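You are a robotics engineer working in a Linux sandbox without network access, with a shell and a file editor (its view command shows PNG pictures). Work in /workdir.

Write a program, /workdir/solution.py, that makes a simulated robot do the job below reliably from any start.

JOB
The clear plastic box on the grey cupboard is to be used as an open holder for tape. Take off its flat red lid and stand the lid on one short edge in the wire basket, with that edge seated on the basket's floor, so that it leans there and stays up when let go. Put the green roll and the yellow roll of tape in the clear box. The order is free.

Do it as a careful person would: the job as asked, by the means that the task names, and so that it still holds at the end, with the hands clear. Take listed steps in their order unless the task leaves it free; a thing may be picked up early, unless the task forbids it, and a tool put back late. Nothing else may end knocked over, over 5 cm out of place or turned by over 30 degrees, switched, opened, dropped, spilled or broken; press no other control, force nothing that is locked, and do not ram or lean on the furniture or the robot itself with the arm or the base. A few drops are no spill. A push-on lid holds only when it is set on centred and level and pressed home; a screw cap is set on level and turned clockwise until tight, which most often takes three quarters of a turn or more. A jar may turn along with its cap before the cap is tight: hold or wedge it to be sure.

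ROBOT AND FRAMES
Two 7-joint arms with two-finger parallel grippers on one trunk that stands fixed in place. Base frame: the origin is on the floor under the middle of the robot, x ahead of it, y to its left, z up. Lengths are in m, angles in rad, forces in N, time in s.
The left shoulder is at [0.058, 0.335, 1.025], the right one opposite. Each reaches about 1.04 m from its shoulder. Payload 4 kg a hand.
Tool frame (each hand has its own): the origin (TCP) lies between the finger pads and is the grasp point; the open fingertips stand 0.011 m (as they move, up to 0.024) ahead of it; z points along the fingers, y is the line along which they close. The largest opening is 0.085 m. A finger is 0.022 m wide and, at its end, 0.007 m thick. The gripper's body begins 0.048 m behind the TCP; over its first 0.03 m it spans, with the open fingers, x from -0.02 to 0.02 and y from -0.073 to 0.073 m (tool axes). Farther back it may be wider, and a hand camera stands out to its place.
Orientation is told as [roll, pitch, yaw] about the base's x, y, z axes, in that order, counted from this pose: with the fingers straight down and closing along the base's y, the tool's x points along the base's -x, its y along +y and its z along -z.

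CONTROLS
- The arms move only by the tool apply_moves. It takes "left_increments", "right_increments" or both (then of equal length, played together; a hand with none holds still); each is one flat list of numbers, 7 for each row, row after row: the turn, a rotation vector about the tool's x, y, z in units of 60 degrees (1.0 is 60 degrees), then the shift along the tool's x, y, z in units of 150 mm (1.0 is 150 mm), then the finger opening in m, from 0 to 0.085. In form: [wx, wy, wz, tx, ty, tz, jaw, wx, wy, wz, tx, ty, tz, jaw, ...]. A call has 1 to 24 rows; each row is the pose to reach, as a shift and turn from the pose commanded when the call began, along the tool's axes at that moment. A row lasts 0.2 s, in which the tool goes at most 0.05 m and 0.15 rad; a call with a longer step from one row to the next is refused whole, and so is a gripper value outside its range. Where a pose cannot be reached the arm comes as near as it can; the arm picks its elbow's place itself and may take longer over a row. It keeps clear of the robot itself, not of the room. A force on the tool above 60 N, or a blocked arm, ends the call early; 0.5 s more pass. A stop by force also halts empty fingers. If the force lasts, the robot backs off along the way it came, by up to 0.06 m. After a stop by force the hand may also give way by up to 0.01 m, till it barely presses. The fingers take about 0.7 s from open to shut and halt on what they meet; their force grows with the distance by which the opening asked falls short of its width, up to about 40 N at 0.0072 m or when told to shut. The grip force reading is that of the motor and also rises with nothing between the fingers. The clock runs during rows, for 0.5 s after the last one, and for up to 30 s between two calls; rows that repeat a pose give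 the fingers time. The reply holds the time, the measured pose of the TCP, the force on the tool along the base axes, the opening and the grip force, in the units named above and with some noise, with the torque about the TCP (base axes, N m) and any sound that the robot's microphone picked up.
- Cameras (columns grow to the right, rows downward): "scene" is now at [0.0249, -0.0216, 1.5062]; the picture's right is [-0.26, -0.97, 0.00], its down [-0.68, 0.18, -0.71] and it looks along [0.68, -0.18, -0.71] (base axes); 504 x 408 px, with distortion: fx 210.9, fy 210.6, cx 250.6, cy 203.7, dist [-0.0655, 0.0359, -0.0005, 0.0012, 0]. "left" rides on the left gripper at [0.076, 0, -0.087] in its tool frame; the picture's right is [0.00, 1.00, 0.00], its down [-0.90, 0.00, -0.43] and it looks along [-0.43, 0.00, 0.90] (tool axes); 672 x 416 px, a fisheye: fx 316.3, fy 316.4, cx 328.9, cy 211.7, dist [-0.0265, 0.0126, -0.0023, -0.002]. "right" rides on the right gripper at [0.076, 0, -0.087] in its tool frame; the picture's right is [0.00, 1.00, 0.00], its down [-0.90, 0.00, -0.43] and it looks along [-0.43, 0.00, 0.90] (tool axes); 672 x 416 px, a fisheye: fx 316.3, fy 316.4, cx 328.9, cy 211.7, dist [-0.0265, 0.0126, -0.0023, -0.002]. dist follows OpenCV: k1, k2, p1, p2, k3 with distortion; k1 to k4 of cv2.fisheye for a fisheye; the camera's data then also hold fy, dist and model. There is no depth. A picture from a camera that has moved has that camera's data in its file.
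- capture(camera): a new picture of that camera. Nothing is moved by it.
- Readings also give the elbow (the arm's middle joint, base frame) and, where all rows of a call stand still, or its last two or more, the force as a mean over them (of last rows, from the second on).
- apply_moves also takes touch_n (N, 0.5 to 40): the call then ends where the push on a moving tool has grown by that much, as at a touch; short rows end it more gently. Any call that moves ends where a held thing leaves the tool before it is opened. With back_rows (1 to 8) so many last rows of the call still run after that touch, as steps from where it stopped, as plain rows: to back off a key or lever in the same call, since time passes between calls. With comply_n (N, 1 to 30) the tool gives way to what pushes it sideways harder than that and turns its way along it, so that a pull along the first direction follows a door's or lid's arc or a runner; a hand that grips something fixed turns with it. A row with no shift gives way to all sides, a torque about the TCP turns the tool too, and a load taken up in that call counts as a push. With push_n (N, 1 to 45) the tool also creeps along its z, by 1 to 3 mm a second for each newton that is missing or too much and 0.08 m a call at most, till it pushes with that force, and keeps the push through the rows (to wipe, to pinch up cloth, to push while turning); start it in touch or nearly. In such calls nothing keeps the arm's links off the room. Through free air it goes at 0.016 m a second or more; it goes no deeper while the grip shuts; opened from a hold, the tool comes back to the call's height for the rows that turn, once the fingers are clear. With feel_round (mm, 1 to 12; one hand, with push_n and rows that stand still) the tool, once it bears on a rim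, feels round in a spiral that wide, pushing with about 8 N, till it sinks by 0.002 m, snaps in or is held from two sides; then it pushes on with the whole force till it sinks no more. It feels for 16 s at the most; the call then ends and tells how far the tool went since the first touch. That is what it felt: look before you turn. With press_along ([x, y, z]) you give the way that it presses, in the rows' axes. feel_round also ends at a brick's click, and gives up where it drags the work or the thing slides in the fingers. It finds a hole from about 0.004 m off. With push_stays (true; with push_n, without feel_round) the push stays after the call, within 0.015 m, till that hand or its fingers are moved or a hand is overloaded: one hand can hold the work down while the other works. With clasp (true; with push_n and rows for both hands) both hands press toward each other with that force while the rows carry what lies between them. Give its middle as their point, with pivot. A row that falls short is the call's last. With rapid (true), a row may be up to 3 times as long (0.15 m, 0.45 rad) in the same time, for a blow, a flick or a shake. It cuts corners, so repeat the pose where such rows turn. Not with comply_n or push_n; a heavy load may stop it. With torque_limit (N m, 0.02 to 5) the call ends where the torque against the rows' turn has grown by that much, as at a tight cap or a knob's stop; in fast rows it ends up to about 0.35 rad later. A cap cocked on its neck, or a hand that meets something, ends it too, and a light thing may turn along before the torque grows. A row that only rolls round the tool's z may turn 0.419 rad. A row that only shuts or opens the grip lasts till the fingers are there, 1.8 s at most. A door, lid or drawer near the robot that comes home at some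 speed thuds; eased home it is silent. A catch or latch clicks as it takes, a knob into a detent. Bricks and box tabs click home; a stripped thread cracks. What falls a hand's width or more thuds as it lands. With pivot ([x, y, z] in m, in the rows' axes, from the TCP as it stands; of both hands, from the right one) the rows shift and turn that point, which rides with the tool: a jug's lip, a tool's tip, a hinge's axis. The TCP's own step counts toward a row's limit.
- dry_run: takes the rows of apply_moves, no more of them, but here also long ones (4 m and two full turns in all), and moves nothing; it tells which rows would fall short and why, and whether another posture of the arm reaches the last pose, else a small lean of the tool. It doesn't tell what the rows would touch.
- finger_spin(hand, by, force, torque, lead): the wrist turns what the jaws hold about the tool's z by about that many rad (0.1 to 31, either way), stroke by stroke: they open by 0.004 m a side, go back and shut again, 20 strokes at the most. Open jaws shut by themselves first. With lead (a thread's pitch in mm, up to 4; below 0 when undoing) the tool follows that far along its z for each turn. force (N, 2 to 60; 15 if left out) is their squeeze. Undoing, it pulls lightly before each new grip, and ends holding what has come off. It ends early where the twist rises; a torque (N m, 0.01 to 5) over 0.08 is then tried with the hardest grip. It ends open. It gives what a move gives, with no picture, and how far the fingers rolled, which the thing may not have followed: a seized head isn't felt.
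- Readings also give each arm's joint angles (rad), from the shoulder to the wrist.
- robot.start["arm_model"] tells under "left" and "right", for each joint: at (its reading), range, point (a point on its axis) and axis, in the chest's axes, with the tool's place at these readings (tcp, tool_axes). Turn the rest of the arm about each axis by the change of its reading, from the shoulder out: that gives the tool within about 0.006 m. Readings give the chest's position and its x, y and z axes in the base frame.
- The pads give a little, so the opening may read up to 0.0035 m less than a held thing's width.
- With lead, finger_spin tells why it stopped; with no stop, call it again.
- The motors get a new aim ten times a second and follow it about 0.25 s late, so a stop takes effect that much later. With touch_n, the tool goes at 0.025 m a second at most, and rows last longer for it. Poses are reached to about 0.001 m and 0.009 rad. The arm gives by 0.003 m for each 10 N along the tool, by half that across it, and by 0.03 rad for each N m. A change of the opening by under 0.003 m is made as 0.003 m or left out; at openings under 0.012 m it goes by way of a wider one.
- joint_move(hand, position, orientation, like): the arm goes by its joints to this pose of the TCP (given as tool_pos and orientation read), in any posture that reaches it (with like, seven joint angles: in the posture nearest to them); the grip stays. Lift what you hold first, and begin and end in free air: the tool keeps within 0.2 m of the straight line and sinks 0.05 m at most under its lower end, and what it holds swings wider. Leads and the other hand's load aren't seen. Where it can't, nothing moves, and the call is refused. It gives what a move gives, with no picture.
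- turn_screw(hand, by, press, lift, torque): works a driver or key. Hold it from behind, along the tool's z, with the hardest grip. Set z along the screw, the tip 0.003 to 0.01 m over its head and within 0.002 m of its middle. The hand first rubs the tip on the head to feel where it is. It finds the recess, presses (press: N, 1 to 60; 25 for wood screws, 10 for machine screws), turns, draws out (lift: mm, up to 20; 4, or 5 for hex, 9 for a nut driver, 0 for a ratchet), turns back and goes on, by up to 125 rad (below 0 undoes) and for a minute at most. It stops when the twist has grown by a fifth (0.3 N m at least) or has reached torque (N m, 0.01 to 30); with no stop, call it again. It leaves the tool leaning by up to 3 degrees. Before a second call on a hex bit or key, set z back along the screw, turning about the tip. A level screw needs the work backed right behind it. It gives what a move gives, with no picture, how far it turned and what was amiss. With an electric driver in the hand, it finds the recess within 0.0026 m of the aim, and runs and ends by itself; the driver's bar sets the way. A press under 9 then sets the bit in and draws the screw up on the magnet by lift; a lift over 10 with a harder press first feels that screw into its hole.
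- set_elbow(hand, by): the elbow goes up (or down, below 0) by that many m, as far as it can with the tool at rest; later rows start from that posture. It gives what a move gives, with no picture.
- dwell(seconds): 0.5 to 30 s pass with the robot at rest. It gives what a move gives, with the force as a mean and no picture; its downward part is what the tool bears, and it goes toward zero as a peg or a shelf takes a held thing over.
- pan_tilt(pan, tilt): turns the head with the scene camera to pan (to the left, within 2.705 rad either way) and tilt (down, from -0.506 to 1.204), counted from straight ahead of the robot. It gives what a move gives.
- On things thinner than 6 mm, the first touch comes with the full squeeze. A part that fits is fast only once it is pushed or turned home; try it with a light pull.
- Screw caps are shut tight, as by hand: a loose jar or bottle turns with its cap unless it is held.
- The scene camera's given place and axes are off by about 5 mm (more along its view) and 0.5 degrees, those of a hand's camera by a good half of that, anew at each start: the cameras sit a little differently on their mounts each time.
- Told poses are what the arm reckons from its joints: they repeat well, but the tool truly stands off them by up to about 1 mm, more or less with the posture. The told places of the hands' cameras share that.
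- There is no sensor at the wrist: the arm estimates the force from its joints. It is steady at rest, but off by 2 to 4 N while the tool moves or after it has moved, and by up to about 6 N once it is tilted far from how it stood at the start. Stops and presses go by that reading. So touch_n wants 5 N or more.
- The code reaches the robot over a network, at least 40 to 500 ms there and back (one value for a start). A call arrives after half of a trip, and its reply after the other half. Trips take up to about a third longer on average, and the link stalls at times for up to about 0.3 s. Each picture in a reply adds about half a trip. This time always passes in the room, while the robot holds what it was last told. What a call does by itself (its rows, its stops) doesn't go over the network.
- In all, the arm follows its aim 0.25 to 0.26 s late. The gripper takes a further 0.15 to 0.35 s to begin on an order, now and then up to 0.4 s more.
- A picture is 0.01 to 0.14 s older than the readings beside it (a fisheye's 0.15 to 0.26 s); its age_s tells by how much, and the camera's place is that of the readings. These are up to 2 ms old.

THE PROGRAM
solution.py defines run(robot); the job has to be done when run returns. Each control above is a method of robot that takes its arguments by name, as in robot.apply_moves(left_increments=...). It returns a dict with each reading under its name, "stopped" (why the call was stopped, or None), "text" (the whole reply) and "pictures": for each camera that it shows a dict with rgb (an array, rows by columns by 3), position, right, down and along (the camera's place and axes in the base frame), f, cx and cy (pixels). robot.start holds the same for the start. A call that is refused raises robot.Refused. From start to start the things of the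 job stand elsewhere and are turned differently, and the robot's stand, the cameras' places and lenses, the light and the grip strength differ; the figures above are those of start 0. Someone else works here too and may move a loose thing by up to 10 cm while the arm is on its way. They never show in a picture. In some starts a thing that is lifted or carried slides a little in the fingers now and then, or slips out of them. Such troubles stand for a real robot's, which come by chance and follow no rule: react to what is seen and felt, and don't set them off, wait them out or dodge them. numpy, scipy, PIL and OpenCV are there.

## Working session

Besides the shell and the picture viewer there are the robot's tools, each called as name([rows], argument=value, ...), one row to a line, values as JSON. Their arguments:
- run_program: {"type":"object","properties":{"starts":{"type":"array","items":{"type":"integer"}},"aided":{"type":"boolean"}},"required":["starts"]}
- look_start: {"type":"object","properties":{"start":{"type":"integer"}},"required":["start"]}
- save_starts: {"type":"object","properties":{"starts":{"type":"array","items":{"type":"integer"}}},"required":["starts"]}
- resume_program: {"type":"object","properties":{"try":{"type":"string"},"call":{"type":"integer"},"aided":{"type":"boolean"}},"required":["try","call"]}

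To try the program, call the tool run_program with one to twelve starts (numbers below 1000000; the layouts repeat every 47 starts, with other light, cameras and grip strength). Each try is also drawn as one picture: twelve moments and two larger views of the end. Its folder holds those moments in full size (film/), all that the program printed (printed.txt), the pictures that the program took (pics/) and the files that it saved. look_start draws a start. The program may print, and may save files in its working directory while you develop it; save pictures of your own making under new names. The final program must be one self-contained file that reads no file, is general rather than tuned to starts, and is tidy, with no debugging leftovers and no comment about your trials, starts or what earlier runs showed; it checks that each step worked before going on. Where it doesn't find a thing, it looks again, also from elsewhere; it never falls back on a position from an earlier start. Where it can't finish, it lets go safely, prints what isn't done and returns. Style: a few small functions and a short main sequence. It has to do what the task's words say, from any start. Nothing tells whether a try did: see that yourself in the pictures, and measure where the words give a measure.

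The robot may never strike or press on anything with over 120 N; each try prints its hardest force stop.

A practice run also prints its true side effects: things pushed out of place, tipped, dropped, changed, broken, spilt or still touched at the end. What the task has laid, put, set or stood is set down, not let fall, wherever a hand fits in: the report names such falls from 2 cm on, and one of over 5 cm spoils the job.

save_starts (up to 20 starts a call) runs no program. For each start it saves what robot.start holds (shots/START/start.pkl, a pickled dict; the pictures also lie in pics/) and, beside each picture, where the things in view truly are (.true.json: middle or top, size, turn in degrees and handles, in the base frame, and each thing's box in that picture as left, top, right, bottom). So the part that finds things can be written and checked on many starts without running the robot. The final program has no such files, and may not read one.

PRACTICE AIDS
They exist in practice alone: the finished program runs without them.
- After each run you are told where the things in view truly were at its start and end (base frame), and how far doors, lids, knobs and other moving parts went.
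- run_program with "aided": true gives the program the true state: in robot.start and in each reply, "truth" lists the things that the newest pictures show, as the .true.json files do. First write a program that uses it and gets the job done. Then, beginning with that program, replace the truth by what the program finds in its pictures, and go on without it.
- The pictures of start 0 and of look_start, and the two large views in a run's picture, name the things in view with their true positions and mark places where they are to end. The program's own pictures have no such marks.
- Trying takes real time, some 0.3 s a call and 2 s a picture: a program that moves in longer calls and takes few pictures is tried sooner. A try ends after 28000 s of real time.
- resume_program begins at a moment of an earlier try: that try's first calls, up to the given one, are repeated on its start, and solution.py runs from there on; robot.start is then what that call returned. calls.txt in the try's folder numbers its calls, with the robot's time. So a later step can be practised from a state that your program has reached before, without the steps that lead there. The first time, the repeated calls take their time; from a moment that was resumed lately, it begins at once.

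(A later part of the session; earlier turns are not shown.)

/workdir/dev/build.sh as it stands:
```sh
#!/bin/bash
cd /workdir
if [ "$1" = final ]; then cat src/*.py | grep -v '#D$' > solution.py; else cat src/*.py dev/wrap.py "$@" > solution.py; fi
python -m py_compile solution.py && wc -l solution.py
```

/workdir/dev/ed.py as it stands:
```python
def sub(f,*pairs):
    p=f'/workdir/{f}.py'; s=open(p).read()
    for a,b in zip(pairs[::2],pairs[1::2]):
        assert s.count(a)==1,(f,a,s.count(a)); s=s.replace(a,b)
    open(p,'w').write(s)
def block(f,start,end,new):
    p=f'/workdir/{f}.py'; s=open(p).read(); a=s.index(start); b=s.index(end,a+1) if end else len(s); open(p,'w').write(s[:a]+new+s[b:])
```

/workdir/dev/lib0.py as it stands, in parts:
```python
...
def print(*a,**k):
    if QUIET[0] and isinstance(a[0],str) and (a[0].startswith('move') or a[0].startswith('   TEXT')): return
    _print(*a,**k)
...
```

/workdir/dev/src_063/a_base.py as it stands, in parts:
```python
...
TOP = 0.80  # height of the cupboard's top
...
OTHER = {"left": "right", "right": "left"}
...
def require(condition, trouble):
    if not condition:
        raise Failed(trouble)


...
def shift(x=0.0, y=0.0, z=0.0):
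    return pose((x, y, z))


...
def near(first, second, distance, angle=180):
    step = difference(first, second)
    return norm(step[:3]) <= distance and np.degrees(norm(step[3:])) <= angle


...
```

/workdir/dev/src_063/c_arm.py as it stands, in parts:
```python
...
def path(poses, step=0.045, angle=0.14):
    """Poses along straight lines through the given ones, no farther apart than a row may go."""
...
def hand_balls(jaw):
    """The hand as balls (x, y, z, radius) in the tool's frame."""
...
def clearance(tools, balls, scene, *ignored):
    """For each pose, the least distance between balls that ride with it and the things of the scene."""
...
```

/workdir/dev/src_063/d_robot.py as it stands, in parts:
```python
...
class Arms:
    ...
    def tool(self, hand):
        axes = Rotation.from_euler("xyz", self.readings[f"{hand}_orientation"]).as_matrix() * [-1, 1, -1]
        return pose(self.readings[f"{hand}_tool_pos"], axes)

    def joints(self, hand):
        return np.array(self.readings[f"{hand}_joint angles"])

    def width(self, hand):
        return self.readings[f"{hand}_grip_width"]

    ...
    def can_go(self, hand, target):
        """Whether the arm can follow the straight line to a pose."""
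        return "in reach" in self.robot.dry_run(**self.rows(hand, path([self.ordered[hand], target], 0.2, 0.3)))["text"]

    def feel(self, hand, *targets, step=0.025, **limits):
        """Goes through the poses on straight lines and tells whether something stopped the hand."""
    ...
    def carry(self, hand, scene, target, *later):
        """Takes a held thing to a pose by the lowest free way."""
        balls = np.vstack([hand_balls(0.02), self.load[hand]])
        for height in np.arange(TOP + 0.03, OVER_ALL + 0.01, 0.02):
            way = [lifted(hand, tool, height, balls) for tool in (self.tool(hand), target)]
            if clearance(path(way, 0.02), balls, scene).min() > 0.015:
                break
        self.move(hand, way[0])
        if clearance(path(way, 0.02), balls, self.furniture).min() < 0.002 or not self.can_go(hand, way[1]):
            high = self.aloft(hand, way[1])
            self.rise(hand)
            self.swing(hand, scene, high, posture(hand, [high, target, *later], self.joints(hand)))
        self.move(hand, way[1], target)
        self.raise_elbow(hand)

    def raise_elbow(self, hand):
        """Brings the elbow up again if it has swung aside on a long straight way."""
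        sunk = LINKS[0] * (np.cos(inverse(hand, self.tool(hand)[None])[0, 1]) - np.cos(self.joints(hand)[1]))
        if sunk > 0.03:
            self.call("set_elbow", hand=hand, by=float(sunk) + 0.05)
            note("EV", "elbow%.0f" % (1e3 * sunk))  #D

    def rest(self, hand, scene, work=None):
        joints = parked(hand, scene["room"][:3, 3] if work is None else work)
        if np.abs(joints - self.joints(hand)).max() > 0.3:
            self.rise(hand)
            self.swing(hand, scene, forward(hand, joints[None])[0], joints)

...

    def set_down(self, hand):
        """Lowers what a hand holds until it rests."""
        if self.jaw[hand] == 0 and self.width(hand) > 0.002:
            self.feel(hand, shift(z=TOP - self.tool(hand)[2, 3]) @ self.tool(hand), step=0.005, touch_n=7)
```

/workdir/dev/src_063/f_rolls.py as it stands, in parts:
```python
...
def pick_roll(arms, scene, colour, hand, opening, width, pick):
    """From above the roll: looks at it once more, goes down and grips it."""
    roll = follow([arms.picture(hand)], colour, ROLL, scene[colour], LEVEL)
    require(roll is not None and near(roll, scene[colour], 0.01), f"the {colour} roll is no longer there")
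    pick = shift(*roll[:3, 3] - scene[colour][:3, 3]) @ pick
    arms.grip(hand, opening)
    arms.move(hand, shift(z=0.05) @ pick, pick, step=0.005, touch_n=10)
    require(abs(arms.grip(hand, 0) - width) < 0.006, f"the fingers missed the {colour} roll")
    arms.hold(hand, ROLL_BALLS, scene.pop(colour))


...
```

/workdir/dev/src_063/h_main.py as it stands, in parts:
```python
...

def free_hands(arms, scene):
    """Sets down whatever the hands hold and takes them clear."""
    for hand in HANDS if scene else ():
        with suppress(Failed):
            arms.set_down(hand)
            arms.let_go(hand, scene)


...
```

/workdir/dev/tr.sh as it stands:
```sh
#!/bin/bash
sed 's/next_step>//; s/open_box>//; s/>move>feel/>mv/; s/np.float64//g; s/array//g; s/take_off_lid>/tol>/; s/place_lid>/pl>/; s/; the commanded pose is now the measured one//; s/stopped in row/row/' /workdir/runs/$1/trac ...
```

run_program(starts=[2043,2044,2047,2048,2051,2052,2054,2055,2058,2060,2062,2063])

```text
start 2043: the program ran to its end; ended at 527 s after 275 calls; force stops 0; side effects: none; picture: runs/068_start2043/film.png
truly, at the start (base frame, m): store box middle [0.802, 0.086, 0.83], turned 49.0 degrees; lid middle [0.802, 0.086, 0.859], turned 49.0 degrees; wire basket middle [0.876, 0.22, 0.83], turned -131.0 degrees; insulating tape middle [0.941, 0.14, 0.809], turned 66.0 degrees; insulating tape middle [0.506, -0.013, 0.809], turned 150.0 degrees
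truly, at the end (base frame, m): store box middle [0.762, 0.084, 0.83], turned 62.0 degrees; lid middle [0.901, 0.232, 0.901], turned 136.0 degrees; wire basket middle [0.875, 0.217, 0.83], turned -130.0 degrees; insulating tape middle [0.78, 0.118, 0.813], turned 64.0 degrees; insulating tape middle [0.744, 0.051, 0.813], turned 133.0 degrees; buffed ring middle [0.78, 0.254, 0.801], turned 159.0 degrees; buffed ring middle [0.81, 0.271, 0.801], turned 59.0 degrees; buffed ring middle [0.823, 0.306, 0.801], turned -41.0 degrees; cleaner timer dial middle [0.935, 0.381, 0.862], turned to 0.0 degrees (shut 0.0, open 150.0); cleaner lid middle [1.031, 0.35, 0.926], turned to -0.0 degrees (shut 0.0, open 105.0); ultrasonic cleaner middle [1.024, 0.356, 0.861], turned -131.0 degrees; cleaner start key middle [0.991, 0.428, 0.856], slid to -0.0 (shut 0.0, open 0.002)
truly, parts that move: cleaner timer dial turns from 0 (shut) to 150 (open) degrees: 0 at the start, 0 to 0 on the way, 0 at the end; cleaner lid turns from 0 (shut) to 105 (open) degrees: -0 at the start, -0 to -0 on the way, -0 at the end; right low cupboard door turns from 0 (shut) to 108 (open) degrees: 0 at the start, 0 to 0 on the way, 0 at the end; cleaner start key slides from 0 (shut) to 2 (open) mm: -0 at the start, -0 to -0 on the way, -0 at the end; top drawer slides from 0 (shut) to 315 (open) mm: 0 at the start, 0 to 0 on the way, 0 at the end
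The job is done.

start 2044: the program ran to its end; ended at 416 s after 214 calls; force stops 0; side effects: none; picture: runs/068_start2044/film.png
truly, at the start (base frame, m): store box middle [0.768, -0.085, 0.83], turned 40.0 degrees; lid middle [0.768, -0.085, 0.859], turned 40.0 degrees; wire basket middle [0.901, -0.167, 0.83], turned -76.0 degrees; insulating tape middle [0.65, 0.064, 0.809], turned 81.0 degrees; insulating tape middle [0.458, -0.127, 0.809], turned -158.0 degrees
truly, at the end (base frame, m): store box middle [0.766, -0.085, 0.83], turned 39.0 degrees; lid middle [0.885, -0.143, 0.9], turned -149.0 degrees; wire basket middle [0.9, -0.167, 0.83], turned -76.0 degrees; insulating tape middle [0.794, -0.063, 0.813], turned 81.0 degrees; insulating tape middle [0.737, -0.106, 0.813], turned -21.0 degrees; buffed ring middle [0.773, 0.084, 0.801], turned 150.0 degrees; buffed ring middle [0.806, 0.097, 0.801], turned 50.0 degrees; buffed ring middle [0.824, 0.129, 0.801], turned -50.0 degrees; cleaner timer dial middle [0.947, 0.185, 0.862], turned to 0.0 degrees (shut 0.0, open 150.0); cleaner lid middle [1.036, 0.139, 0.926], turned to -0.0 degrees (shut 0.0, open 105.0); ultrasonic cleaner middle [1.031, 0.146, 0.861], turned -140.0 degrees; cleaner start key middle [1.009, 0.222, 0.856], slid to -0.0 (shut 0.0, open 0.002)
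truly, parts that move: cleaner timer dial turns from 0 (shut) to 150 (open) degrees: 0 at the start, 0 to 0 on the way, 0 at the end; cleaner lid turns from 0 (shut) to 105 (open) degrees: -0 at the start, -0 to -0 on the way, -0 at the end; cleaner start key slides from 0 (shut) to 2 (open) mm: -0 at the start, -0 to -0 on the way, -0 at the end; top drawer slides from 0 (shut) to 315 (open) mm: 0 at the start, 0 to 0 on the way, 0 at the end; right low cupboard door turns from 0 (shut) to 108 (open) degrees: 0 at the start, 0 to 0 on the way, 0 at the end; second drawer slides from 0 (shut) to 315 (open) mm: 0 at the start, 0 to 0 on the way, 0 at the end
Trouble: the right hand did not get there: stopped in row 18 (right hand): the force on the tool changed by as much as was asked; the commanded pose now lies on the row's line, as far along as the tool got
The job is done.

start 2047: the program ran to its end; ended at 376 s after 209 calls; force stops 0; side effects: none; picture: runs/068_start2047/film.png
truly, at the start (base frame, m): store box middle [0.796, -0.048, 0.83], turned 45.0 degrees; lid middle [0.796, -0.048, 0.859], turned 45.0 degrees; wire basket middle [1.001, -0.031, 0.83], turned 19.0 degrees; insulating tape middle [0.683, 0.003, 0.809], turned 179.0 degrees; insulating tape middle [0.545, -0.195, 0.809], turned -18.0 degrees
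truly, at the end (base frame, m): store box middle [0.79, -0.052, 0.83], turned 45.0 degrees; lid middle [0.97, -0.032, 0.901], turned 105.0 degrees; wire basket middle [1.001, -0.031, 0.83], turned 19.0 degrees; insulating tape middle [0.818, -0.025, 0.813], turned -178.0 degrees; insulating tape middle [0.761, -0.076, 0.813], turned -96.0 degrees; buffed ring middle [0.785, 0.122, 0.801], turned 155.0 degrees; buffed ring middle [0.817, 0.137, 0.801], turned 55.0 degrees; buffed ring middle [0.832, 0.17, 0.801], turned -45.0 degrees; cleaner timer dial middle [0.949, 0.238, 0.862], turned to 0.0 degrees (shut 0.0, open 150.0); cleaner lid middle [1.042, 0.201, 0.926], turned to -0.0 degrees (shut 0.0, open 105.0); cleaner start key middle [1.008, 0.281, 0.856], slid to -0.0 (shut 0.0, open 0.002); ultrasonic cleaner middle [1.036, 0.207, 0.861], turned -135.0 degrees
truly, parts that move: cleaner timer dial turns from 0 (shut) to 150 (open) degrees: 0 at the start, 0 to 0 on the way, 0 at the end; cleaner lid turns from 0 (shut) to 105 (open) degrees: -0 at the start, -0 to -0 on the way, -0 at the end; cleaner start key slides from 0 (shut) to 2 (open) mm: -0 at the start, -0 to -0 on the way, -0 at the end; right low cupboard door turns from 0 (shut) to 108 (open) degrees: 0 at the start, 0 to 0 on the way, 0 at the end; top drawer slides from 0 (shut) to 315 (open) mm: 0 at the start, 0 to 0 on the way, 0 at the end
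The job is done.

start 2048: the program ran to its end; ended at 694 s after 310 calls; force stops 0; side effects: none; picture: runs/068_start2048/film.png
truly, at the start (base frame, m): store box middle [0.789, 0.114, 0.83], turned 51.0 degrees; lid middle [0.789, 0.114, 0.859], turned 51.0 degrees; wire basket middle [0.701, 0.223, 0.83], turned 119.0 degrees; insulating tape middle [0.77, 0.393, 0.809], turned -53.0 degrees; insulating tape middle [0.686, -0.07, 0.809], turned 34.0 degrees; buffed ring middle [0.79, 0.3, 0.801], turned 61.0 degrees
truly, at the end (base frame, m): store box middle [0.788, 0.114, 0.83], turned 51.0 degrees; lid middle [0.705, 0.194, 0.9], turned 20.0 degrees; wire basket middle [0.7, 0.223, 0.83], turned 119.0 degrees; insulating tape middle [0.808, 0.143, 0.813], turned -21.0 degrees; insulating tape middle [0.767, 0.085, 0.813], turned 8.0 degrees; buffed ring middle [0.76, 0.281, 0.801], turned 161.0 degrees; buffed ring middle [0.79, 0.3, 0.801], turned 61.0 degrees; buffed ring middle [0.801, 0.335, 0.801], turned -39.0 degrees; cleaner timer dial middle [0.91, 0.414, 0.862], turned to 0.0 degrees (shut 0.0, open 150.0); cleaner lid middle [1.007, 0.388, 0.926], turned to -0.0 degrees (shut 0.0, open 105.0); ultrasonic cleaner middle [1.0, 0.393, 0.861], turned -129.0 degrees
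truly, parts that move: cleaner timer dial turns from 0 (shut) to 150 (open) degrees: 0 at the start, 0 to 0 on the way, 0 at the end; cleaner lid turns from 0 (shut) to 105 (open) degrees: -0 at the start, -0 to -0 on the way, -0 at the end; cleaner start key slides from 0 (shut) to 2 (open) mm: -0 at the start, -0 to -0 on the way, -0 at the end; top drawer slides from 0 (shut) to 315 (open) mm: 0 at the start, 0 to 0 on the way, 0 at the end; right low cupboard door turns from 0 (shut) to 108 (open) degrees: 0 at the start, 0 to 0 on the way, 0 at the end; left low cupboard door turns from 0 (shut) to 108 (open) degrees: 0 at the start, 0 to 0 on the way, 0 at the end
Trouble: the right hand did not get there: stopped in row 6 (right hand): the held thing left the tool; the commanded pose is now the measured one
Trouble: the green roll is no longer there
Trouble: the green roll is no longer there
The job is done.

start 2051: the program ran to its end; ended at 417 s after 249 calls; force stops 0; side effects: none; picture: runs/068_start2051/film.png
truly, at the start (base frame, m): store box middle [0.831, -0.104, 0.83], turned 40.0 degrees; lid middle [0.831, -0.104, 0.859], turned 40.0 degrees; wire basket middle [0.926, 0.017, 0.83], turned -140.0 degrees; insulating tape middle [0.65, -0.04, 0.809], turned -151.0 degrees; insulating tape middle [0.59, -0.174, 0.809], turned 155.0 degrees
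truly, at the end (base frame, m): store box middle [0.808, -0.123, 0.83], turned 39.0 degrees; lid middle [0.408, -0.409, 0.638], turned 115.0 degrees; wire basket middle [0.926, 0.017, 0.83], turned -140.0 degrees; insulating tape middle [0.65, -0.04, 0.809], turned -151.0 degrees; insulating tape middle [0.59, -0.174, 0.809], turned 156.0 degrees
truly, parts that move: cleaner timer dial turns from 0 (shut) to 150 (open) degrees: 0 at the start, 0 to 0 on the way, 0 at the end; cleaner lid turns from 0 (shut) to 105 (open) degrees: -0 at the start, -0 to -0 on the way, -0 at the end; cleaner start key slides from 0 (shut) to 2 (open) mm: -0 at the start, -0 to -0 on the way, -0 at the end; right low cupboard door turns from 0 (shut) to 108 (open) degrees: 0 at the start, 0 to 0 on the way, 0 at the end; top drawer slides from 0 (shut) to 315 (open) mm: 0 at the start, 0 to 0 on the way, 0 at the end
Trouble: set_elbow was refused: 0.5268736085889577 is not a number from -0.4 to 0.4
Trouble: set_elbow was refused: 0.5150330355686362 is not a number from -0.4 to 0.4
Trouble: set_elbow was refused: 0.5051719716288379 is not a number from -0.4 to 0.4
Trouble: set_elbow was refused: 0.4921489948536494 is not a number from -0.4 to 0.4
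Trouble: set_elbow was refused: 0.4857583758777759 is not a number from -0.4 to 0.4
Trouble: set_elbow was refused: 0.4857583758777759 is not a number from -0.4 to 0.4
Trouble: set_elbow was refused: 0.4857583758777759 is not a number from -0.4 to 0.4
Trouble: set_elbow was refused: 0.4857583758777759 is not a number from -0.4 to 0.4
Trouble: the lid does not stay up
Trouble: not found: lid
Trouble: not found: lid
Trouble: not found: lid
Not done: the lid is not standing in the basket; the green roll is not in the box; the yellow roll is not in the box

start 2052: the program ran to its end; ended at 527 s after 266 calls; force stops 0; side effects: none; picture: runs/068_start2052/film.png
truly, at the start (base frame, m): store box middle [0.837, -0.013, 0.83], turned 44.0 degrees; lid middle [0.837, -0.013, 0.859], turned 44.0 degrees; wire basket middle [0.936, -0.096, 0.83], turned -110.0 degrees; insulating tape middle [0.686, 0.003, 0.809], turned 78.0 degrees; insulating tape middle [0.617, -0.185, 0.809], turned 10.0 degrees
truly, at the end (base frame, m): store box middle [0.806, -0.038, 0.83], turned 43.0 degrees; lid middle [0.916, -0.119, 0.9], turned -26.0 degrees; wire basket middle [0.933, -0.094, 0.83], turned -108.0 degrees; insulating tape middle [0.834, -0.013, 0.813], turned 31.0 degrees; insulating tape middle [0.78, -0.063, 0.813], turned -171.0 degrees; buffed ring middle [0.828, 0.156, 0.801], turned 154.0 degrees; buffed ring middle [0.86, 0.171, 0.801], turned 54.0 degrees; buffed ring middle [0.876, 0.205, 0.801], turned -46.0 degrees; cleaner timer dial middle [0.993, 0.271, 0.862], turned to 0.0 degrees (shut 0.0, open 150.0); cleaner lid middle [1.086, 0.233, 0.926], turned to -0.0 degrees (shut 0.0, open 105.0); ultrasonic cleaner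 middle [1.08, 0.239, 0.861], turned -136.0 degrees; cleaner start key middle [1.052, 0.313, 0.856], slid to -0.0 (shut 0.0, open 0.002)
truly, parts that move: cleaner timer dial turns from 0 (shut) to 150 (open) degrees: 0 at the start, 0 to 0 on the way, 0 at the end; cleaner lid turns from 0 (shut) to 105 (open) degrees: -0 at the start, -0 to -0 on the way, -0 at the end; cleaner start key slides from 0 (shut) to 2 (open) mm: -0 at the start, -0 to -0 on the way, -0 at the end; top drawer slides from 0 (shut) to 315 (open) mm: 0 at the start, 0 to 0 on the way, 0 at the end; right low cupboard door turns from 0 (shut) to 108 (open) degrees: 0 at the start, 0 to 0 on the way, 0 at the end
Trouble: the left hand did not get there: stopped in row 3 (left hand): the held thing left the tool; the commanded pose is now the measured one
Trouble: the lid is not between the fingers
The job is done.

start 2054: the program ran to its end; ended at 402 s after 216 calls; force stops 0; side effects: none; picture: runs/068_start2054/film.png
truly, at the start (base frame, m): store box middle [0.757, 0.033, 0.83], turned 49.0 degrees; lid middle [0.757, 0.033, 0.859], turned 49.0 degrees; wire basket middle [0.883, -0.031, 0.83], turned -102.0 degrees; insulating tape middle [0.587, 0.059, 0.809], turned 85.0 degrees; insulating tape middle [0.562, -0.211, 0.809], turned 170.0 degrees
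truly, at the end (base frame, m): store box middle [0.755, 0.033, 0.83], turned 49.0 degrees; lid middle [0.868, -0.055, 0.901], turned -18.0 degrees; wire basket middle [0.883, -0.029, 0.83], turned -102.0 degrees; insulating tape middle [0.779, 0.061, 0.813], turned 93.0 degrees; insulating tape middle [0.728, 0.006, 0.813], turned 94.0 degrees; buffed ring middle [0.733, 0.201, 0.801], turned 159.0 degrees; buffed ring middle [0.763, 0.219, 0.801], turned 59.0 degrees; buffed ring middle [0.776, 0.254, 0.801], turned -41.0 degrees; cleaner timer dial middle [0.887, 0.33, 0.862], turned to 0.0 degrees (shut 0.0, open 150.0); cleaner lid middle [0.983, 0.3, 0.926], turned to -0.0 degrees (shut 0.0, open 105.0); cleaner start key middle [0.942, 0.377, 0.856], slid to -0.0 (shut 0.0, open 0.002); ultrasonic cleaner middle [0.976, 0.306, 0.861], turned -131.0 degrees
truly, parts that move: cleaner timer dial turns from 0 (shut) to 150 (open) degrees: 0 at the start, 0 to 0 on the way, 0 at the end; cleaner lid turns from 0 (shut) to 105 (open) degrees: -0 at the start, -0 to -0 on the way, -0 at the end; cleaner start key slides from 0 (shut) to 2 (open) mm: -0 at the start, -0 to -0 on the way, -0 at the end; right low cupboard door turns from 0 (shut) to 108 (open) degrees: 0 at the start, 0 to 0 on the way, 0 at the end; top drawer slides from 0 (shut) to 315 (open) mm: 0 at the start, 0 to 0 on the way, 0 at the end
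Trouble: the fingers missed the yellow roll
The job is done.

start 2055: the program ran to its end; ended at 542 s after 277 calls; force stops 0; side effects: none; picture: runs/068_start2055/film.png
truly, at the start (base frame, m): store box middle [0.757, -0.025, 0.83], turned 45.0 degrees; lid middle [0.757, -0.025, 0.859], turned 45.0 degrees; wire basket middle [0.893, 0.059, 0.83], turned -36.0 degrees; insulating tape middle [0.587, -0.001, 0.809], turned 139.0 degrees; insulating tape middle [0.624, -0.178, 0.809], turned 124.0 degrees
truly, at the end (base frame, m): store box middle [0.756, -0.024, 0.83], turned 44.0 degrees; lid middle [0.865, 0.067, 0.901], turned -122.0 degrees; wire basket middle [0.893, 0.058, 0.83], turned -36.0 degrees; insulating tape middle [0.782, 0.002, 0.813], turned 147.0 degrees; insulating tape middle [0.729, -0.046, 0.813], turned -82.0 degrees; buffed ring middle [0.746, 0.144, 0.801], turned 155.0 degrees; buffed ring middle [0.778, 0.159, 0.801], turned 55.0 degrees; buffed ring middle [0.793, 0.193, 0.801], turned -45.0 degrees; cleaner timer dial middle [0.91, 0.26, 0.862], turned to 0.0 degrees (shut 0.0, open 150.0); cleaner lid middle [1.003, 0.223, 0.926], turned to -0.0 degrees (shut 0.0, open 105.0); cleaner start key middle [0.969, 0.303, 0.856], slid to -0.0 (shut 0.0, open 0.002); ultrasonic cleaner middle [0.997, 0.229, 0.861], turned -135.0 degrees
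truly, parts that move: cleaner timer dial turns from 0 (shut) to 150 (open) degrees: 0 at the start, 0 to 0 on the way, 0 at the end; cleaner lid turns from 0 (shut) to 105 (open) degrees: -0 at the start, -0 to -0 on the way, -0 at the end; cleaner start key slides from 0 (shut) to 2 (open) mm: -0 at the start, -0 to -0 on the way, -0 at the end; top drawer slides from 0 (shut) to 315 (open) mm: 0 at the start, 0 to 0 on the way, 0 at the end; right low cupboard door turns from 0 (shut) to 108 (open) degrees: 0 at the start, 0 to 0 on the way, 0 at the end
Trouble: the box is not felt
The job is done.

start 2058: the program ran to its end; ended at 436 s after 223 calls; force stops 0; side effects: none; picture: runs/068_start2058/film.png
truly, at the start (base frame, m): store box middle [0.808, -0.111, 0.83], turned 41.0 degrees; lid middle [0.808, -0.111, 0.859], turned 41.0 degrees; wire basket middle [0.899, 0.013, 0.83], turned -139.0 degrees; insulating tape middle [0.724, 0.054, 0.809], turned -128.0 degrees; insulating tape middle [0.669, -0.277, 0.809], turned -84.0 degrees
truly, at the end (base frame, m): store box middle [0.808, -0.109, 0.83], turned 41.0 degrees; lid middle [0.871, 0.003, 0.901], turned -55.0 degrees; wire basket middle [0.898, 0.015, 0.83], turned -139.0 degrees; insulating tape middle [0.838, -0.084, 0.813], turned 176.0 degrees; insulating tape middle [0.783, -0.133, 0.813], turned 168.0 degrees; buffed ring middle [0.808, 0.059, 0.801], turned 151.0 degrees; buffed ring middle [0.841, 0.073, 0.801], turned 51.0 degrees; buffed ring middle [0.859, 0.105, 0.801], turned -49.0 degrees; cleaner timer dial middle [0.979, 0.164, 0.862], turned to 0.0 degrees (shut 0.0, open 150.0); cleaner lid middle [1.07, 0.122, 0.926], turned to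 -0.0 degrees (shut 0.0, open 105.0); cleaner start key middle [1.04, 0.204, 0.856], slid to -0.0 (shut 0.0, open 0.002); ultrasonic cleaner middle [1.064, 0.128, 0.861], turned -139.0 degrees
truly, parts that move: cleaner timer dial turns from 0 (shut) to 150 (open) degrees: 0 at the start, 0 to 0 on the way, 0 at the end; cleaner lid turns from 0 (shut) to 105 (open) degrees: -0 at the start, -0 to -0 on the way, -0 at the end; cleaner start key slides from 0 (shut) to 2 (open) mm: -0 at the start, -0 to -0 on the way, -0 at the end; top drawer slides from 0 (shut) to 315 (open) mm: 0 at the start, 0 to 0 on the way, 0 at the end; right low cupboard door turns from 0 (shut) to 108 (open) degrees: 0 at the start, 0 to 0 on the way, 0 at the end
Trouble: the right hand did not get there: stopped in row 8 (right hand): the held thing left the tool; the commanded pose is now the measured one
The job is done.

start 2060: the program ran to its end; ended at 577 s after 256 calls; force stops 0; side effects: none; picture: runs/068_start2060/film.png
truly, at the start (base frame, m): store box middle [0.598, -0.575, 0.83], turned 4.0 degrees; lid middle [0.598, -0.575, 0.859], turned 4.0 degrees; wire basket middle [0.73, -0.716, 0.83], turned 12.0 degrees; insulating tape middle [0.612, -0.417, 0.809], turned -11.0 degrees; insulating tape middle [0.349, -0.678, 0.809], turned 2.0 degrees; buffed ring middle [0.701, -0.44, 0.801], turned 114.0 degrees
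truly, at the end (base frame, m): store box middle [0.598, -0.556, 0.83], turned 25.0 degrees; lid middle [0.759, -0.721, 0.901], turned -87.0 degrees; wire basket middle [0.731, -0.718, 0.83], turned 12.0 degrees; insulating tape middle [0.633, -0.538, 0.813], turned 16.0 degrees; insulating tape middle [0.569, -0.574, 0.813], turned -139.0 degrees; buffed ring middle [0.701, -0.44, 0.801], turned 114.0 degrees; buffed ring middle [0.735, -0.449, 0.801], turned 14.0 degrees; buffed ring middle [0.768, -0.434, 0.801], turned -86.0 degrees; cleaner timer dial middle [0.901, -0.459, 0.862], turned to 0.0 degrees (shut 0.0, open 150.0); cleaner lid middle [0.947, -0.548, 0.926], turned to -0.0 degrees (shut 0.0, open 105.0); ultrasonic cleaner middle [0.947, -0.539, 0.861], turned -176.0 degrees; cleaner start key middle [0.973, -0.464, 0.856], slid to -0.0 (shut 0.0, open 0.002)
truly, parts that move: cleaner timer dial turns from 0 (shut) to 150 (open) degrees: 0 at the start, 0 to 0 on the way, 0 at the end; cleaner lid turns from 0 (shut) to 105 (open) degrees: -0 at the start, -0 to -0 on the way, -0 at the end; cleaner start key slides from 0 (shut) to 2 (open) mm: -0 at the start, -0 to -0 on the way, -0 at the end; right low cupboard door turns from 0 (shut) to 108 (open) degrees: 0 at the start, 0 to 0 on the way, 0 at the end
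The job is done.

start 2062: the program ran to its end; ended at 417 s after 220 calls; force stops 0; side effects: none; picture: runs/068_start2062/film.png
truly, at the start (base frame, m): store box middle [0.857, -0.042, 0.83], turned 44.0 degrees; lid middle [0.857, -0.042, 0.859], turned 44.0 degrees; wire basket middle [0.953, 0.077, 0.83], turned 150.0 degrees; insulating tape middle [0.77, 0.108, 0.809], turned -138.0 degrees; insulating tape middle [0.699, -0.117, 0.809], turned -39.0 degrees
truly, at the end (base frame, m): store box middle [0.83, -0.067, 0.83], turned 42.0 degrees; lid middle [0.927, 0.082, 0.9], turned -101.0 degrees; wire basket middle [0.954, 0.078, 0.83], turned 149.0 degrees; insulating tape middle [0.86, -0.042, 0.813], turned 171.0 degrees; insulating tape middle [0.804, -0.091, 0.813], turned 149.0 degrees; buffed ring middle [0.848, 0.128, 0.801], turned 154.0 degrees; buffed ring middle [0.88, 0.143, 0.801], turned 54.0 degrees; buffed ring middle [0.896, 0.176, 0.801], turned -46.0 degrees; cleaner timer dial middle [1.014, 0.242, 0.862], turned to 0.0 degrees (shut 0.0, open 150.0); cleaner lid middle [1.106, 0.204, 0.926], turned to -0.0 degrees (shut 0.0, open 105.0); ultrasonic cleaner middle [1.1, 0.21, 0.861], turned -136.0 degrees; cleaner start key middle [1.073, 0.284, 0.856], slid to -0.0 (shut 0.0, open 0.002)
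truly, parts that move: cleaner timer dial turns from 0 (shut) to 150 (open) degrees: 0 at the start, 0 to 0 on the way, 0 at the end; cleaner lid turns from 0 (shut) to 105 (open) degrees: -0 at the start, -0 to -0 on the way, -0 at the end; cleaner start key slides from 0 (shut) to 2 (open) mm: -0 at the start, -0 to -0 on the way, -0 at the end; right low cupboard door turns from 0 (shut) to 108 (open) degrees: 0 at the start, 0 to 0 on the way, 0 at the end; top drawer slides from 0 (shut) to 315 (open) mm: 0 at the start, 0 to 0 on the way, 0 at the end
The job is done.

start 2063: the program ran to its end; ended at 553 s after 268 calls; force stops 0; side effects: none; picture: runs/068_start2063/film.png
truly, at the start (base frame, m): store box middle [0.782, 0.015, 0.83], turned 48.0 degrees; lid middle [0.782, 0.015, 0.859], turned 48.0 degrees; wire basket middle [0.859, 0.148, 0.83], turned -132.0 degrees; insulating tape middle [0.723, 0.143, 0.809], turned 79.0 degrees; insulating tape middle [0.686, -0.107, 0.809], turned 106.0 degrees
truly, at the end (base frame, m): store box middle [0.783, 0.016, 0.83], turned 48.0 degrees; lid middle [0.885, 0.161, 0.901], turned 132.0 degrees; wire basket middle [0.859, 0.146, 0.83], turned -131.0 degrees; insulating tape middle [0.805, 0.045, 0.813], turned 63.0 degrees; insulating tape middle [0.758, -0.013, 0.813], turned 30.0 degrees; buffed ring middle [0.764, 0.184, 0.801], turned 158.0 degrees; buffed ring middle [0.795, 0.201, 0.801], turned 58.0 degrees; buffed ring middle [0.808, 0.235, 0.801], turned -42.0 degrees; cleaner timer dial middle [0.922, 0.307, 0.862], turned to 0.0 degrees (shut 0.0, open 150.0); cleaner lid middle [1.017, 0.275, 0.926], turned to -0.0 degrees (shut 0.0, open 105.0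); cleaner start key middle [0.978, 0.354, 0.856], slid to -0.0 (shut 0.0, open 0.002); ultrasonic cleaner middle [1.01, 0.281, 0.861], turned -132.0 degrees
truly, parts that move: cleaner timer dial turns from 0 (shut) to 150 (open) degrees: 0 at the start, 0 to 0 on the way, 0 at the end; cleaner lid turns from 0 (shut) to 105 (open) degrees: -0 at the start, -0 to -0 on the way, -0 at the end; cleaner start key slides from 0 (shut) to 2 (open) mm: -0 at the start, -0 to -0 on the way, -0 at the end; right low cupboard door turns from 0 (shut) to 108 (open) degrees: 0 at the start, 0 to 0 on the way, 0 at the end
Trouble: the left hand did not get there: stopped in row 2 (left hand): the held thing left the tool; the commanded pose is now the measured one
The job is done.
```

```bash
cd /workdir && dev/build.sh
```

```text
1587 solution.py
```

run_program(starts=[2051,2048,2055], aided=true)

```text
start 2051: the program ran to its end; ended at 458 s after 234 calls; force stops 0; side effects: none; picture: runs/069_start2051/film.png
truly, at the start (base frame, m): store box middle [0.831, -0.104, 0.83], turned 40.0 degrees; lid middle [0.831, -0.104, 0.859], turned 40.0 degrees; wire basket middle [0.926, 0.017, 0.83], turned -140.0 degrees; insulating tape middle [0.65, -0.04, 0.809], turned -151.0 degrees; insulating tape middle [0.59, -0.174, 0.809], turned 155.0 degrees
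truly, at the end (base frame, m): store box middle [0.85, -0.109, 0.83], turned 42.0 degrees; lid middle [0.904, 0.011, 0.901], turned -50.0 degrees; wire basket middle [0.932, 0.024, 0.83], turned -137.0 degrees; insulating tape middle [0.875, -0.088, 0.813], turned -119.0 degrees; insulating tape middle [0.828, -0.133, 0.813], turned 78.0 degrees; buffed ring middle [0.836, 0.065, 0.801], turned 150.0 degrees; buffed ring middle [0.869, 0.078, 0.801], turned 50.0 degrees; buffed ring middle [0.888, 0.11, 0.801], turned -50.0 degrees; cleaner timer dial middle [1.01, 0.166, 0.862], turned to 0.0 degrees (shut 0.0, open 150.0); cleaner lid middle [1.099, 0.121, 0.926], turned to -0.0 degrees (shut 0.0, open 105.0); ultrasonic cleaner middle [1.094, 0.127, 0.861], turned -140.0 degrees; cleaner start key middle [1.072, 0.204, 0.856], slid to -0.0 (shut 0.0, open 0.002)
truly, parts that move: cleaner timer dial turns from 0 (shut) to 150 (open) degrees: 0 at the start, 0 to 0 on the way, 0 at the end; cleaner lid turns from 0 (shut) to 105 (open) degrees: -0 at the start, -0 to -0 on the way, -0 at the end; cleaner start key slides from 0 (shut) to 2 (open) mm: -0 at the start, -0 to -0 on the way, -0 at the end; right low cupboard door turns from 0 (shut) to 108 (open) degrees: 0 at the start, 0 to 0 on the way, 0 at the end; top drawer slides from 0 (shut) to 315 (open) mm: 0 at the start, 0 to 0 on the way, 0 at the end
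Trouble: the fingers missed the green roll
The job is done.

start 2048: the program ran to its end; ended at 599 s after 270 calls; force stops 0; side effects: none; picture: runs/069_start2048/film.png
truly, at the start (base frame, m): store box middle [0.789, 0.114, 0.83], turned 51.0 degrees; lid middle [0.789, 0.114, 0.859], turned 51.0 degrees; wire basket middle [0.701, 0.223, 0.83], turned 119.0 degrees; insulating tape middle [0.77, 0.393, 0.809], turned -53.0 degrees; insulating tape middle [0.686, -0.07, 0.809], turned 34.0 degrees; buffed ring middle [0.79, 0.3, 0.801], turned 61.0 degrees
truly, at the end (base frame, m): store box middle [0.789, 0.114, 0.83], turned 51.0 degrees; lid middle [0.706, 0.192, 0.901], turned 25.0 degrees; wire basket middle [0.701, 0.222, 0.83], turned 119.0 degrees; insulating tape middle [0.808, 0.142, 0.813], turned -12.0 degrees; insulating tape middle [0.769, 0.084, 0.813], turned -61.0 degrees; buffed ring middle [0.76, 0.281, 0.801], turned 161.0 degrees; buffed ring middle [0.79, 0.3, 0.801], turned 61.0 degrees; buffed ring middle [0.801, 0.335, 0.801], turned -39.0 degrees; cleaner timer dial middle [0.91, 0.414, 0.862], turned to 0.0 degrees (shut 0.0, open 150.0); cleaner lid middle [1.007, 0.388, 0.926], turned to -0.0 degrees (shut 0.0, open 105.0); ultrasonic cleaner middle [1.0, 0.393, 0.861], turned -129.0 degrees; cleaner start key middle [0.963, 0.464, 0.856], slid to -0.0 (shut 0.0, open 0.002)
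truly, parts that move: cleaner timer dial turns from 0 (shut) to 150 (open) degrees: 0 at the start, 0 to 0 on the way, 0 at the end; cleaner lid turns from 0 (shut) to 105 (open) degrees: -0 at the start, -0 to -0 on the way, -0 at the end; cleaner start key slides from 0 (shut) to 2 (open) mm: -0 at the start, -0 to -0 on the way, -0 at the end; top drawer slides from 0 (shut) to 315 (open) mm: 0 at the start, 0 to 0 on the way, 0 at the end; right low cupboard door turns from 0 (shut) to 108 (open) degrees: 0 at the start, 0 to 0 on the way, 0 at the end; left low cupboard door turns from 0 (shut) to 108 (open) degrees: 0 at the start, 0 to 0 on the way, 0 at the end
Trouble: the green roll is no longer there
Trouble: the green roll is no longer there
The job is done.

start 2055: the program ran to its end; ended at 498 s after 253 calls; force stops 0; side effects: none; picture: runs/069_start2055/film.png
truly, at the start (base frame, m): store box middle [0.757, -0.025, 0.83], turned 45.0 degrees; lid middle [0.757, -0.025, 0.859], turned 45.0 degrees; wire basket middle [0.893, 0.059, 0.83], turned -36.0 degrees; insulating tape middle [0.587, -0.001, 0.809], turned 139.0 degrees; insulating tape middle [0.624, -0.178, 0.809], turned 124.0 degrees
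truly, at the end (base frame, m): store box middle [0.756, -0.025, 0.83], turned 45.0 degrees; lid middle [0.866, 0.065, 0.9], turned -113.0 degrees; wire basket middle [0.893, 0.057, 0.83], turned -36.0 degrees; insulating tape middle [0.784, 0.003, 0.813], turned 152.0 degrees; insulating tape middle [0.729, -0.049, 0.813], turned -96.0 degrees; buffed ring middle [0.746, 0.144, 0.801], turned 155.0 degrees; buffed ring middle [0.778, 0.159, 0.801], turned 55.0 degrees; buffed ring middle [0.793, 0.193, 0.801], turned -45.0 degrees; cleaner timer dial middle [0.91, 0.26, 0.862], turned to 0.0 degrees (shut 0.0, open 150.0); cleaner lid middle [1.003, 0.223, 0.926], turned to -0.0 degrees (shut 0.0, open 105.0); ultrasonic cleaner middle [0.997, 0.229, 0.861], turned -135.0 degrees; cleaner start key middle [0.969, 0.303, 0.856], slid to -0.0 (shut 0.0, open 0.002)
truly, parts that move: cleaner timer dial turns from 0 (shut) to 150 (open) degrees: 0 at the start, 0 to 0 on the way, 0 at the end; cleaner lid turns from 0 (shut) to 105 (open) degrees: -0 at the start, -0 to -0 on the way, -0 at the end; cleaner start key slides from 0 (shut) to 2 (open) mm: -0 at the start, -0 to -0 on the way, -0 at the end; top drawer slides from 0 (shut) to 315 (open) mm: 0 at the start, 0 to 0 on the way, 0 at the end; right low cupboard door turns from 0 (shut) to 108 (open) degrees: 0 at the start, 0 to 0 on the way, 0 at the end
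Trouble: the fingers missed the green roll
The job is done.
```

```bash
cd /workdir && python dev/sum.py 069 | cut -c1-700; Q=1 dev/tr.sh 069_start2051 170 | grep -E "carry|handover|elbow" | sed -E 's/ F\[[^]]*\] w[0-9.]+ g[0-9.]+//' | head -24
```

```text
069_start2048 y/r b0 touch7.7 PEEL(0,T,-1N,0.017) g2/1 g2/1 elbow39 g7/5 g1/0 g1/0 s[38,-14,20,-121,8,-11] o[38,-14,20,-121,8,-11] g/l !!the green roll is no longer there g/l !!the green roll is no longer there g/l b4 y/l b1
069_start2051 touch8.0 PEEL(0,T,-12N,0.017) PEEL(-0.001,T,-2N,0.017) STOP@45:open_box>take_off_lid>box_tipped:the held thing left the tool g1/1 g1/2 elbow59 g7/5 g0/0 g0/0 s[37,-14,19,-121,8,-11] o[37,-12,19,-121,8,-10] g/r !!the fingers missed the green roll g/r b4 y/r b0
069_start2055 y/r b0 touch8.0 PEEL(0,T,0N,0.017) g2/1 g1/1 g1/1 g0/0 g0/0 s[38,-15,19,-121,8,-11] o[39,-15,19,-122,10,-10] g/r !!the fingers missed the green roll g/r b4 y/r b1
# handover [-0.12  0.04  0.15] [-0.996   0.0896  0.    ] [0. 0. 1.]
57 t112.2 pl>hand_over>carry>mv left p[0.787,-0.0892,0.9298] q[0.2,1.1,-0.2,1.4,-2.2,0.7,1.1]
58 tNone pl>hand_over>carry>can_go left every row is in reach
59 t114.4 pl>hand_over>carry>mv left p[0.6965,-0.0796,0.9419] q[0.1,1.4,-0.2,0.8,-1.4,1.4,0.6]
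77 t152.8 pl>sight_basket>carry>mv right p[0.656,-0.1908,0.9404] q[-0.5,1.1,-0.3,1.6,1.7,-1.4,1.1]
78 tNone pl>sight_basket>carry>can_go right every row is in reach
79 t157.4 pl>sight_basket>carry>mv right p[0.8511,0.0347,1.0458] q[0.6,1.5,-1.4,0.4,-0.3,-1.5,1.7]
80 t160.5 pl>sight_basket>carry>raise_elbow right p[0.8516,0.0355,1.046] q[0.7,1.5,-1.1,0.3,-0.6,-1.4,1.7] X{'right hand out of reach, appro
# EV elbow59
168 t328.7 store_roll>move_roll>carry>mv right p[0.6279,-0.12,0.8974] q[0.2,0.8,-0.3,1.1,0.2,1.2,-1.7]
169 tNone store_roll>move_roll>carry>can_go right every row is in reach
170 t331.7 store_roll>move_roll>carry>mv right p[0.8645,-0.1,0.9137] q[0.2,1.2,-0.4,0.3,0.3,1.2,-1.0]
204 t399.4 store_roll>move_roll>carry>mv right p[0.5747,-0.1559,0.8786] q[0.2,0.5,-0.2,2.0,0.6,0.1,-0.5]
205 tNone store_roll>move_roll>carry>can_go right every row is in reach
206 t403.6 store_roll>move_roll>carry>mv right p[0.8355,-0.1187,0.9265] q[0.4,1.2,0.2,0.3,0.2,1.3,-1.3]
```

```bash
cd /workdir && awk '{printf "%s:%s:%s ", $1, int($2), substr($4,1,2)}' runs/068_start2051/calls.txt | cut -c430-1300; echo; dev/tr.sh 069_start2048 150 | grep -B9 "TROUBLE" | grep -E "fit|tape|PIC|TROUBLE|travel>mv"; grep SCENE runs/069_start2048/trace.txt | grep -oE "green\[[^]]*\]y[-0-9]+z[0-9.]+" | tr '\n' ' '
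```

```text
 50:96:ap 51:96:dr 52:98:ap 53:102:jo 54:105:jo 55:109:jo 56:110:ap 57:111:dw 58:111:ca 59:112:dw 60:112:ca 61:114:ap 62:119:ap 63:120:ap 64:122:ap 65:125:ap 66:127:ap 67:129:ap 68:132:jo 69:135:jo 70:136:ap 71:136:dr 72:140:ap 73:143:se 74:146:jo 75:149:jo 76:151:jo 77:152:ap 78:153:dw 79:154:ca 80:155:dw 81:155:ca 82:159:ap 83:162:jo 84:164:jo 85:167:jo 86:168:ap 87:168:dr 88:173:ap 89:174:ap 90:175:ap 91:175:dr 92:176:ap 93:177:ap 94:178:ap 95:178:dr 96:179:ap 97:181:ap 98:182:ap 99:182:dr 100:183:ap 101:184:ap 102:185:ap 103:185:dr 104:186:ap 105:187:ap 106:188:ap 107:189:dr 108:190:ap 109:191:ap 110:192:ap 111:192:dr 112:193:ap 113:194:ap 114:195:ap 115:195:dr 116:196:ap 117:198:ap 118:199:ap 119:202:ap 120:205:ap 121:206:ap 122:209:ap 123:212:ap 124:215:jo 125:218:jo 126:222:jo 127:224:ap 128:227:jo 129:230:jo 130:231:ap 131:234:jo 132:237:jo 133:237:ap

157 t343.3 store_roll>move_roll>travel>mv left p[0.7562,0.4,0.9079] F[0.9,-0.5,0.3] w0.0848 g0.0
159 tNone store_roll>move_roll>pick_roll>picture left PIC24
# fit follow 0.759 (([0.7707, 0.3928, 0.8   ]), (60.2), ([-0.,  0.,  1.]))
# TROUBLE the green roll is no longer there 
182 t402.8 store_roll>move_roll>travel>mv left p[0.7555,0.4015,0.9067] F[0.7,-0.2,-0.6] w0.0848 g0.1
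184 tNone store_roll>move_roll>pick_roll>picture left PIC27
# fit follow 0.771 (([0.7705, 0.3928, 0.8   ]), (56.5), ([-0.,  0.,  1.]))
# TROUBLE the green roll is no longer there 
green[206, 189, 0]y-33z1.00 green[205, 189, 0]y-3z1.00 green[218, 191, 0]y8z1.00 green[218, 191, 0]y4z1.00 green[205, 189, 0]y-32z1.00 green[32, -1, 0]y6z1.00 green[34, 0, 0]y7z1.00 
```

```bash
cd /workdir && cat > solution.py <<'EOF'
def run(robot):
    s = robot.start
    print([s.get(h + k) for h in ("left", "right") for k in ("_tool_pos", "_orientation", "_joint angles", "_elbow")])
EOF
```

```text
(no output)
```

resume_program(try="068_start2051", call=86)

```text
start 2051: the program ran to its end; ended at 168 s after 0 calls; force stops 0; side effects: store box/cap is still touched; picture: runs/070_start2051/film.png
truly, at the start (base frame, m): store box middle [0.831, -0.104, 0.83], turned 40.0 degrees; lid middle [0.831, -0.104, 0.859], turned 40.0 degrees; wire basket middle [0.926, 0.017, 0.83], turned -140.0 degrees; insulating tape middle [0.65, -0.04, 0.809], turned -151.0 degrees; insulating tape middle [0.59, -0.174, 0.809], turned 155.0 degrees
truly, at the end (base frame, m): store box middle [0.808, -0.123, 0.83], turned 39.0 degrees; lid middle [0.894, 0.009, 0.997], turned -74.0 degrees; wire basket middle [0.926, 0.017, 0.83], turned -140.0 degrees; insulating tape middle [0.65, -0.04, 0.809], turned -151.0 degrees; insulating tape middle [0.59, -0.174, 0.809], turned 155.0 degrees; cleaner timer dial middle [1.01, 0.166, 0.862], turned to 0.0 degrees (shut 0.0, open 150.0); cleaner lid middle [1.099, 0.121, 0.926], turned to -0.0 degrees (shut 0.0, open 105.0); ultrasonic cleaner middle [1.094, 0.127, 0.861], turned -140.0 degrees; ultrasonic cleaner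 plug middle [1.157, -0.105, 0.98], turned -140.0 degrees; cleaner start key middle [1.072, 0.204, 0.856], slid to -0.0 (shut 0.0, open 0.002); ultrasonic cleaner cord middle [1.142, -0.052, 0.836]
truly, parts that move: cleaner timer dial turns from 0 (shut) to 150 (open) degrees: 0 at the start, 0 to 0 on the way, 0 at the end; cleaner lid turns from 0 (shut) to 105 (open) degrees: -0 at the start, -0 to -0 on the way, -0 at the end; right low cupboard door turns from 0 (shut) to 108 (open) degrees: 0 at the start, 0 to 0 on the way, 0 at the end; cleaner start key slides from 0 (shut) to 2 (open) mm: -0 at the start, -0 to -0 on the way, -0 at the end
[[0.3776, 0.361, 1.1631], [0.0, 0.293, -3.048], [-0.101, -0.201, 0.002, 1.7, -0.002, 1.349, 0.009], [-0.024, 0.3269, 1.437], [0.8513, 0.0357, 1.0456], [1.047, 1.423, -2.559], [0.648, 1.494, -1.342, 0.337, -0.316, -1.443, 1.707], [0.401, -0.086, 1.0631]]
```

resume_program(try="068_start2051", call=88)

```text
start 2051: the program ran to its end; ended at 173 s after 0 calls; force stops 0; side effects: store box/cap is still touched; picture: runs/071_start2051/film.png
truly, at the start (base frame, m): store box middle [0.831, -0.104, 0.83], turned 40.0 degrees; lid middle [0.831, -0.104, 0.859], turned 40.0 degrees; wire basket middle [0.926, 0.017, 0.83], turned -140.0 degrees; insulating tape middle [0.65, -0.04, 0.809], turned -151.0 degrees; insulating tape middle [0.59, -0.174, 0.809], turned 155.0 degrees
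truly, at the end (base frame, m): store box middle [0.808, -0.123, 0.83], turned 39.0 degrees; lid middle [0.551, -0.208, 0.959], turned 148.0 degrees; wire basket middle [0.926, 0.017, 0.83], turned -140.0 degrees; insulating tape middle [0.65, -0.04, 0.809], turned -151.0 degrees; insulating tape middle [0.59, -0.174, 0.809], turned 155.0 degrees
truly, parts that move: cleaner timer dial turns from 0 (shut) to 150 (open) degrees: 0 at the start, 0 to 0 on the way, 0 at the end; cleaner lid turns from 0 (shut) to 105 (open) degrees: -0 at the start, -0 to -0 on the way, -0 at the end; cleaner start key slides from 0 (shut) to 2 (open) mm: -0 at the start, -0 to -0 on the way, -0 at the end
[[0.3776, 0.361, 1.1632], [0.0, 0.293, -3.048], [-0.101, -0.201, 0.002, 1.7, -0.002, 1.349, 0.01], [-0.024, 0.3269, 1.437], [0.5737, -0.2753, 0.9583], [-1.564, -0.002, 2.726], [-1.091, 2.204, -2.136, 1.812, -2.042, -0.972, 2.388], [0.205, -0.64, 0.7801]]
```

```bash
cd /workdir && cp dev/final_064.py solution.py
```

```text
(no output)
```

```bash
cd /workdir && cat > /tmp/e.py <<'EOF'
exec(open('/workdir/dev/ed.py').read())
sub('src/d_robot',
'''"""Takes a held thing to a pose by the lowest free way."""''',
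'''"""Takes a held thing to a pose by the lowest free straight way, or by the joints if that suits the arm ill."""''',
"""        if clearance(path(way, 0.02), balls, self.furniture).min() < 0.002 or not self.can_go(hand, way[1]):
""","""        twisted = abs(self.joints(hand)[2]) > 1 and not near(*way, 0.15, 45)
        if twisted or clearance(path(way, 0.02), balls, self.furniture).min() < 0.002 or not self.can_go(hand, way[1]):
""",
"by=float(sunk) + 0.05)","by=min(float(sunk) + 0.05, 0.4))")
block('src/d_robot','\n    def set_down(self, hand):',None,'\n\n')
sub('src/h_main',
"""def free_hands(arms, scene):""",'''def set_down(arms, scene, hand):
    """Lowers what a hand holds until it rests; the lid, which may topple, well away from the cupboard's edges."""
    if "lid" not in scene:
        inward = inv(scene["room"]) @ arms.tool(hand)
        inward[:2, 3] = max(inward[0, 3], -0.18), min(inward[1, 3], 0.08)
        with suppress(Failed):
            arms.carry(hand, scene, scene["room"] @ inward)
    arms.feel(hand, shift(z=TOP - arms.tool(hand)[2, 3]) @ arms.tool(hand), step=0.005, touch_n=7)


def free_hands(arms, scene):''',
"""            arms.set_down(hand)
""","""            if arms.jaw[hand] == 0 and arms.width(hand) > 0.002:
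                set_down(arms, scene, hand)
""")
sub('src/f_rolls',
"""near(roll, scene[colour], 0.01), f"the {colour} roll is no longer there")
    pick = shift(*roll[:3, 3] - scene[colour][:3, 3]) @ pick
""","""near(roll, scene[colour], 0.025), f"the {colour} roll is no longer there")
    pick, scene[colour] = shift(*roll[:3, 3] - scene[colour][:3, 3]) @ pick, roll
    require(clearance(pick[None], hand_balls(opening), scene, colour)[0] > -0.003, f"the {colour} roll is hemmed in")
""")
EOF
python /tmp/e.py; tail -22 src/d_robot.py | cat -A | tail -6 | cut -c1-80
cat > dev/x_giveup.py <<'EOF'

_sight=sight_basket; _ho=hand_over; _stand=plans_to_stand
def sight_basket(arms,scene,hand,grip,way):
    g=_sight(arms,scene,hand,grip,way)
    if not TEST.get('n'): TEST['n']=1; TEST['bad']=g
    return g
def plans_to_stand(scene,holder="left",held=None):
    return _stand(scene,holder,None if held is TEST.get('bad') else held)
def hand_over(arms,scene,*a):
    r=_ho(arms,scene,*a)
    if TEST.get('n')==1:
        TEST['n']=2; arms.rest(OTHER[r[0]],scene); raise ValueError('forced give-up')
    return r
EOF
dev/build.sh dev/x_giveup.py; awk 'length>120' src/*.py | grep -v '#D$'
```

```text
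        self.draw_back(hand)$
        with suppress(Failed):$
            self.rest(hand, scene)$
        self.grip(hand, OPEN)$
$
$
1608 solution.py
```

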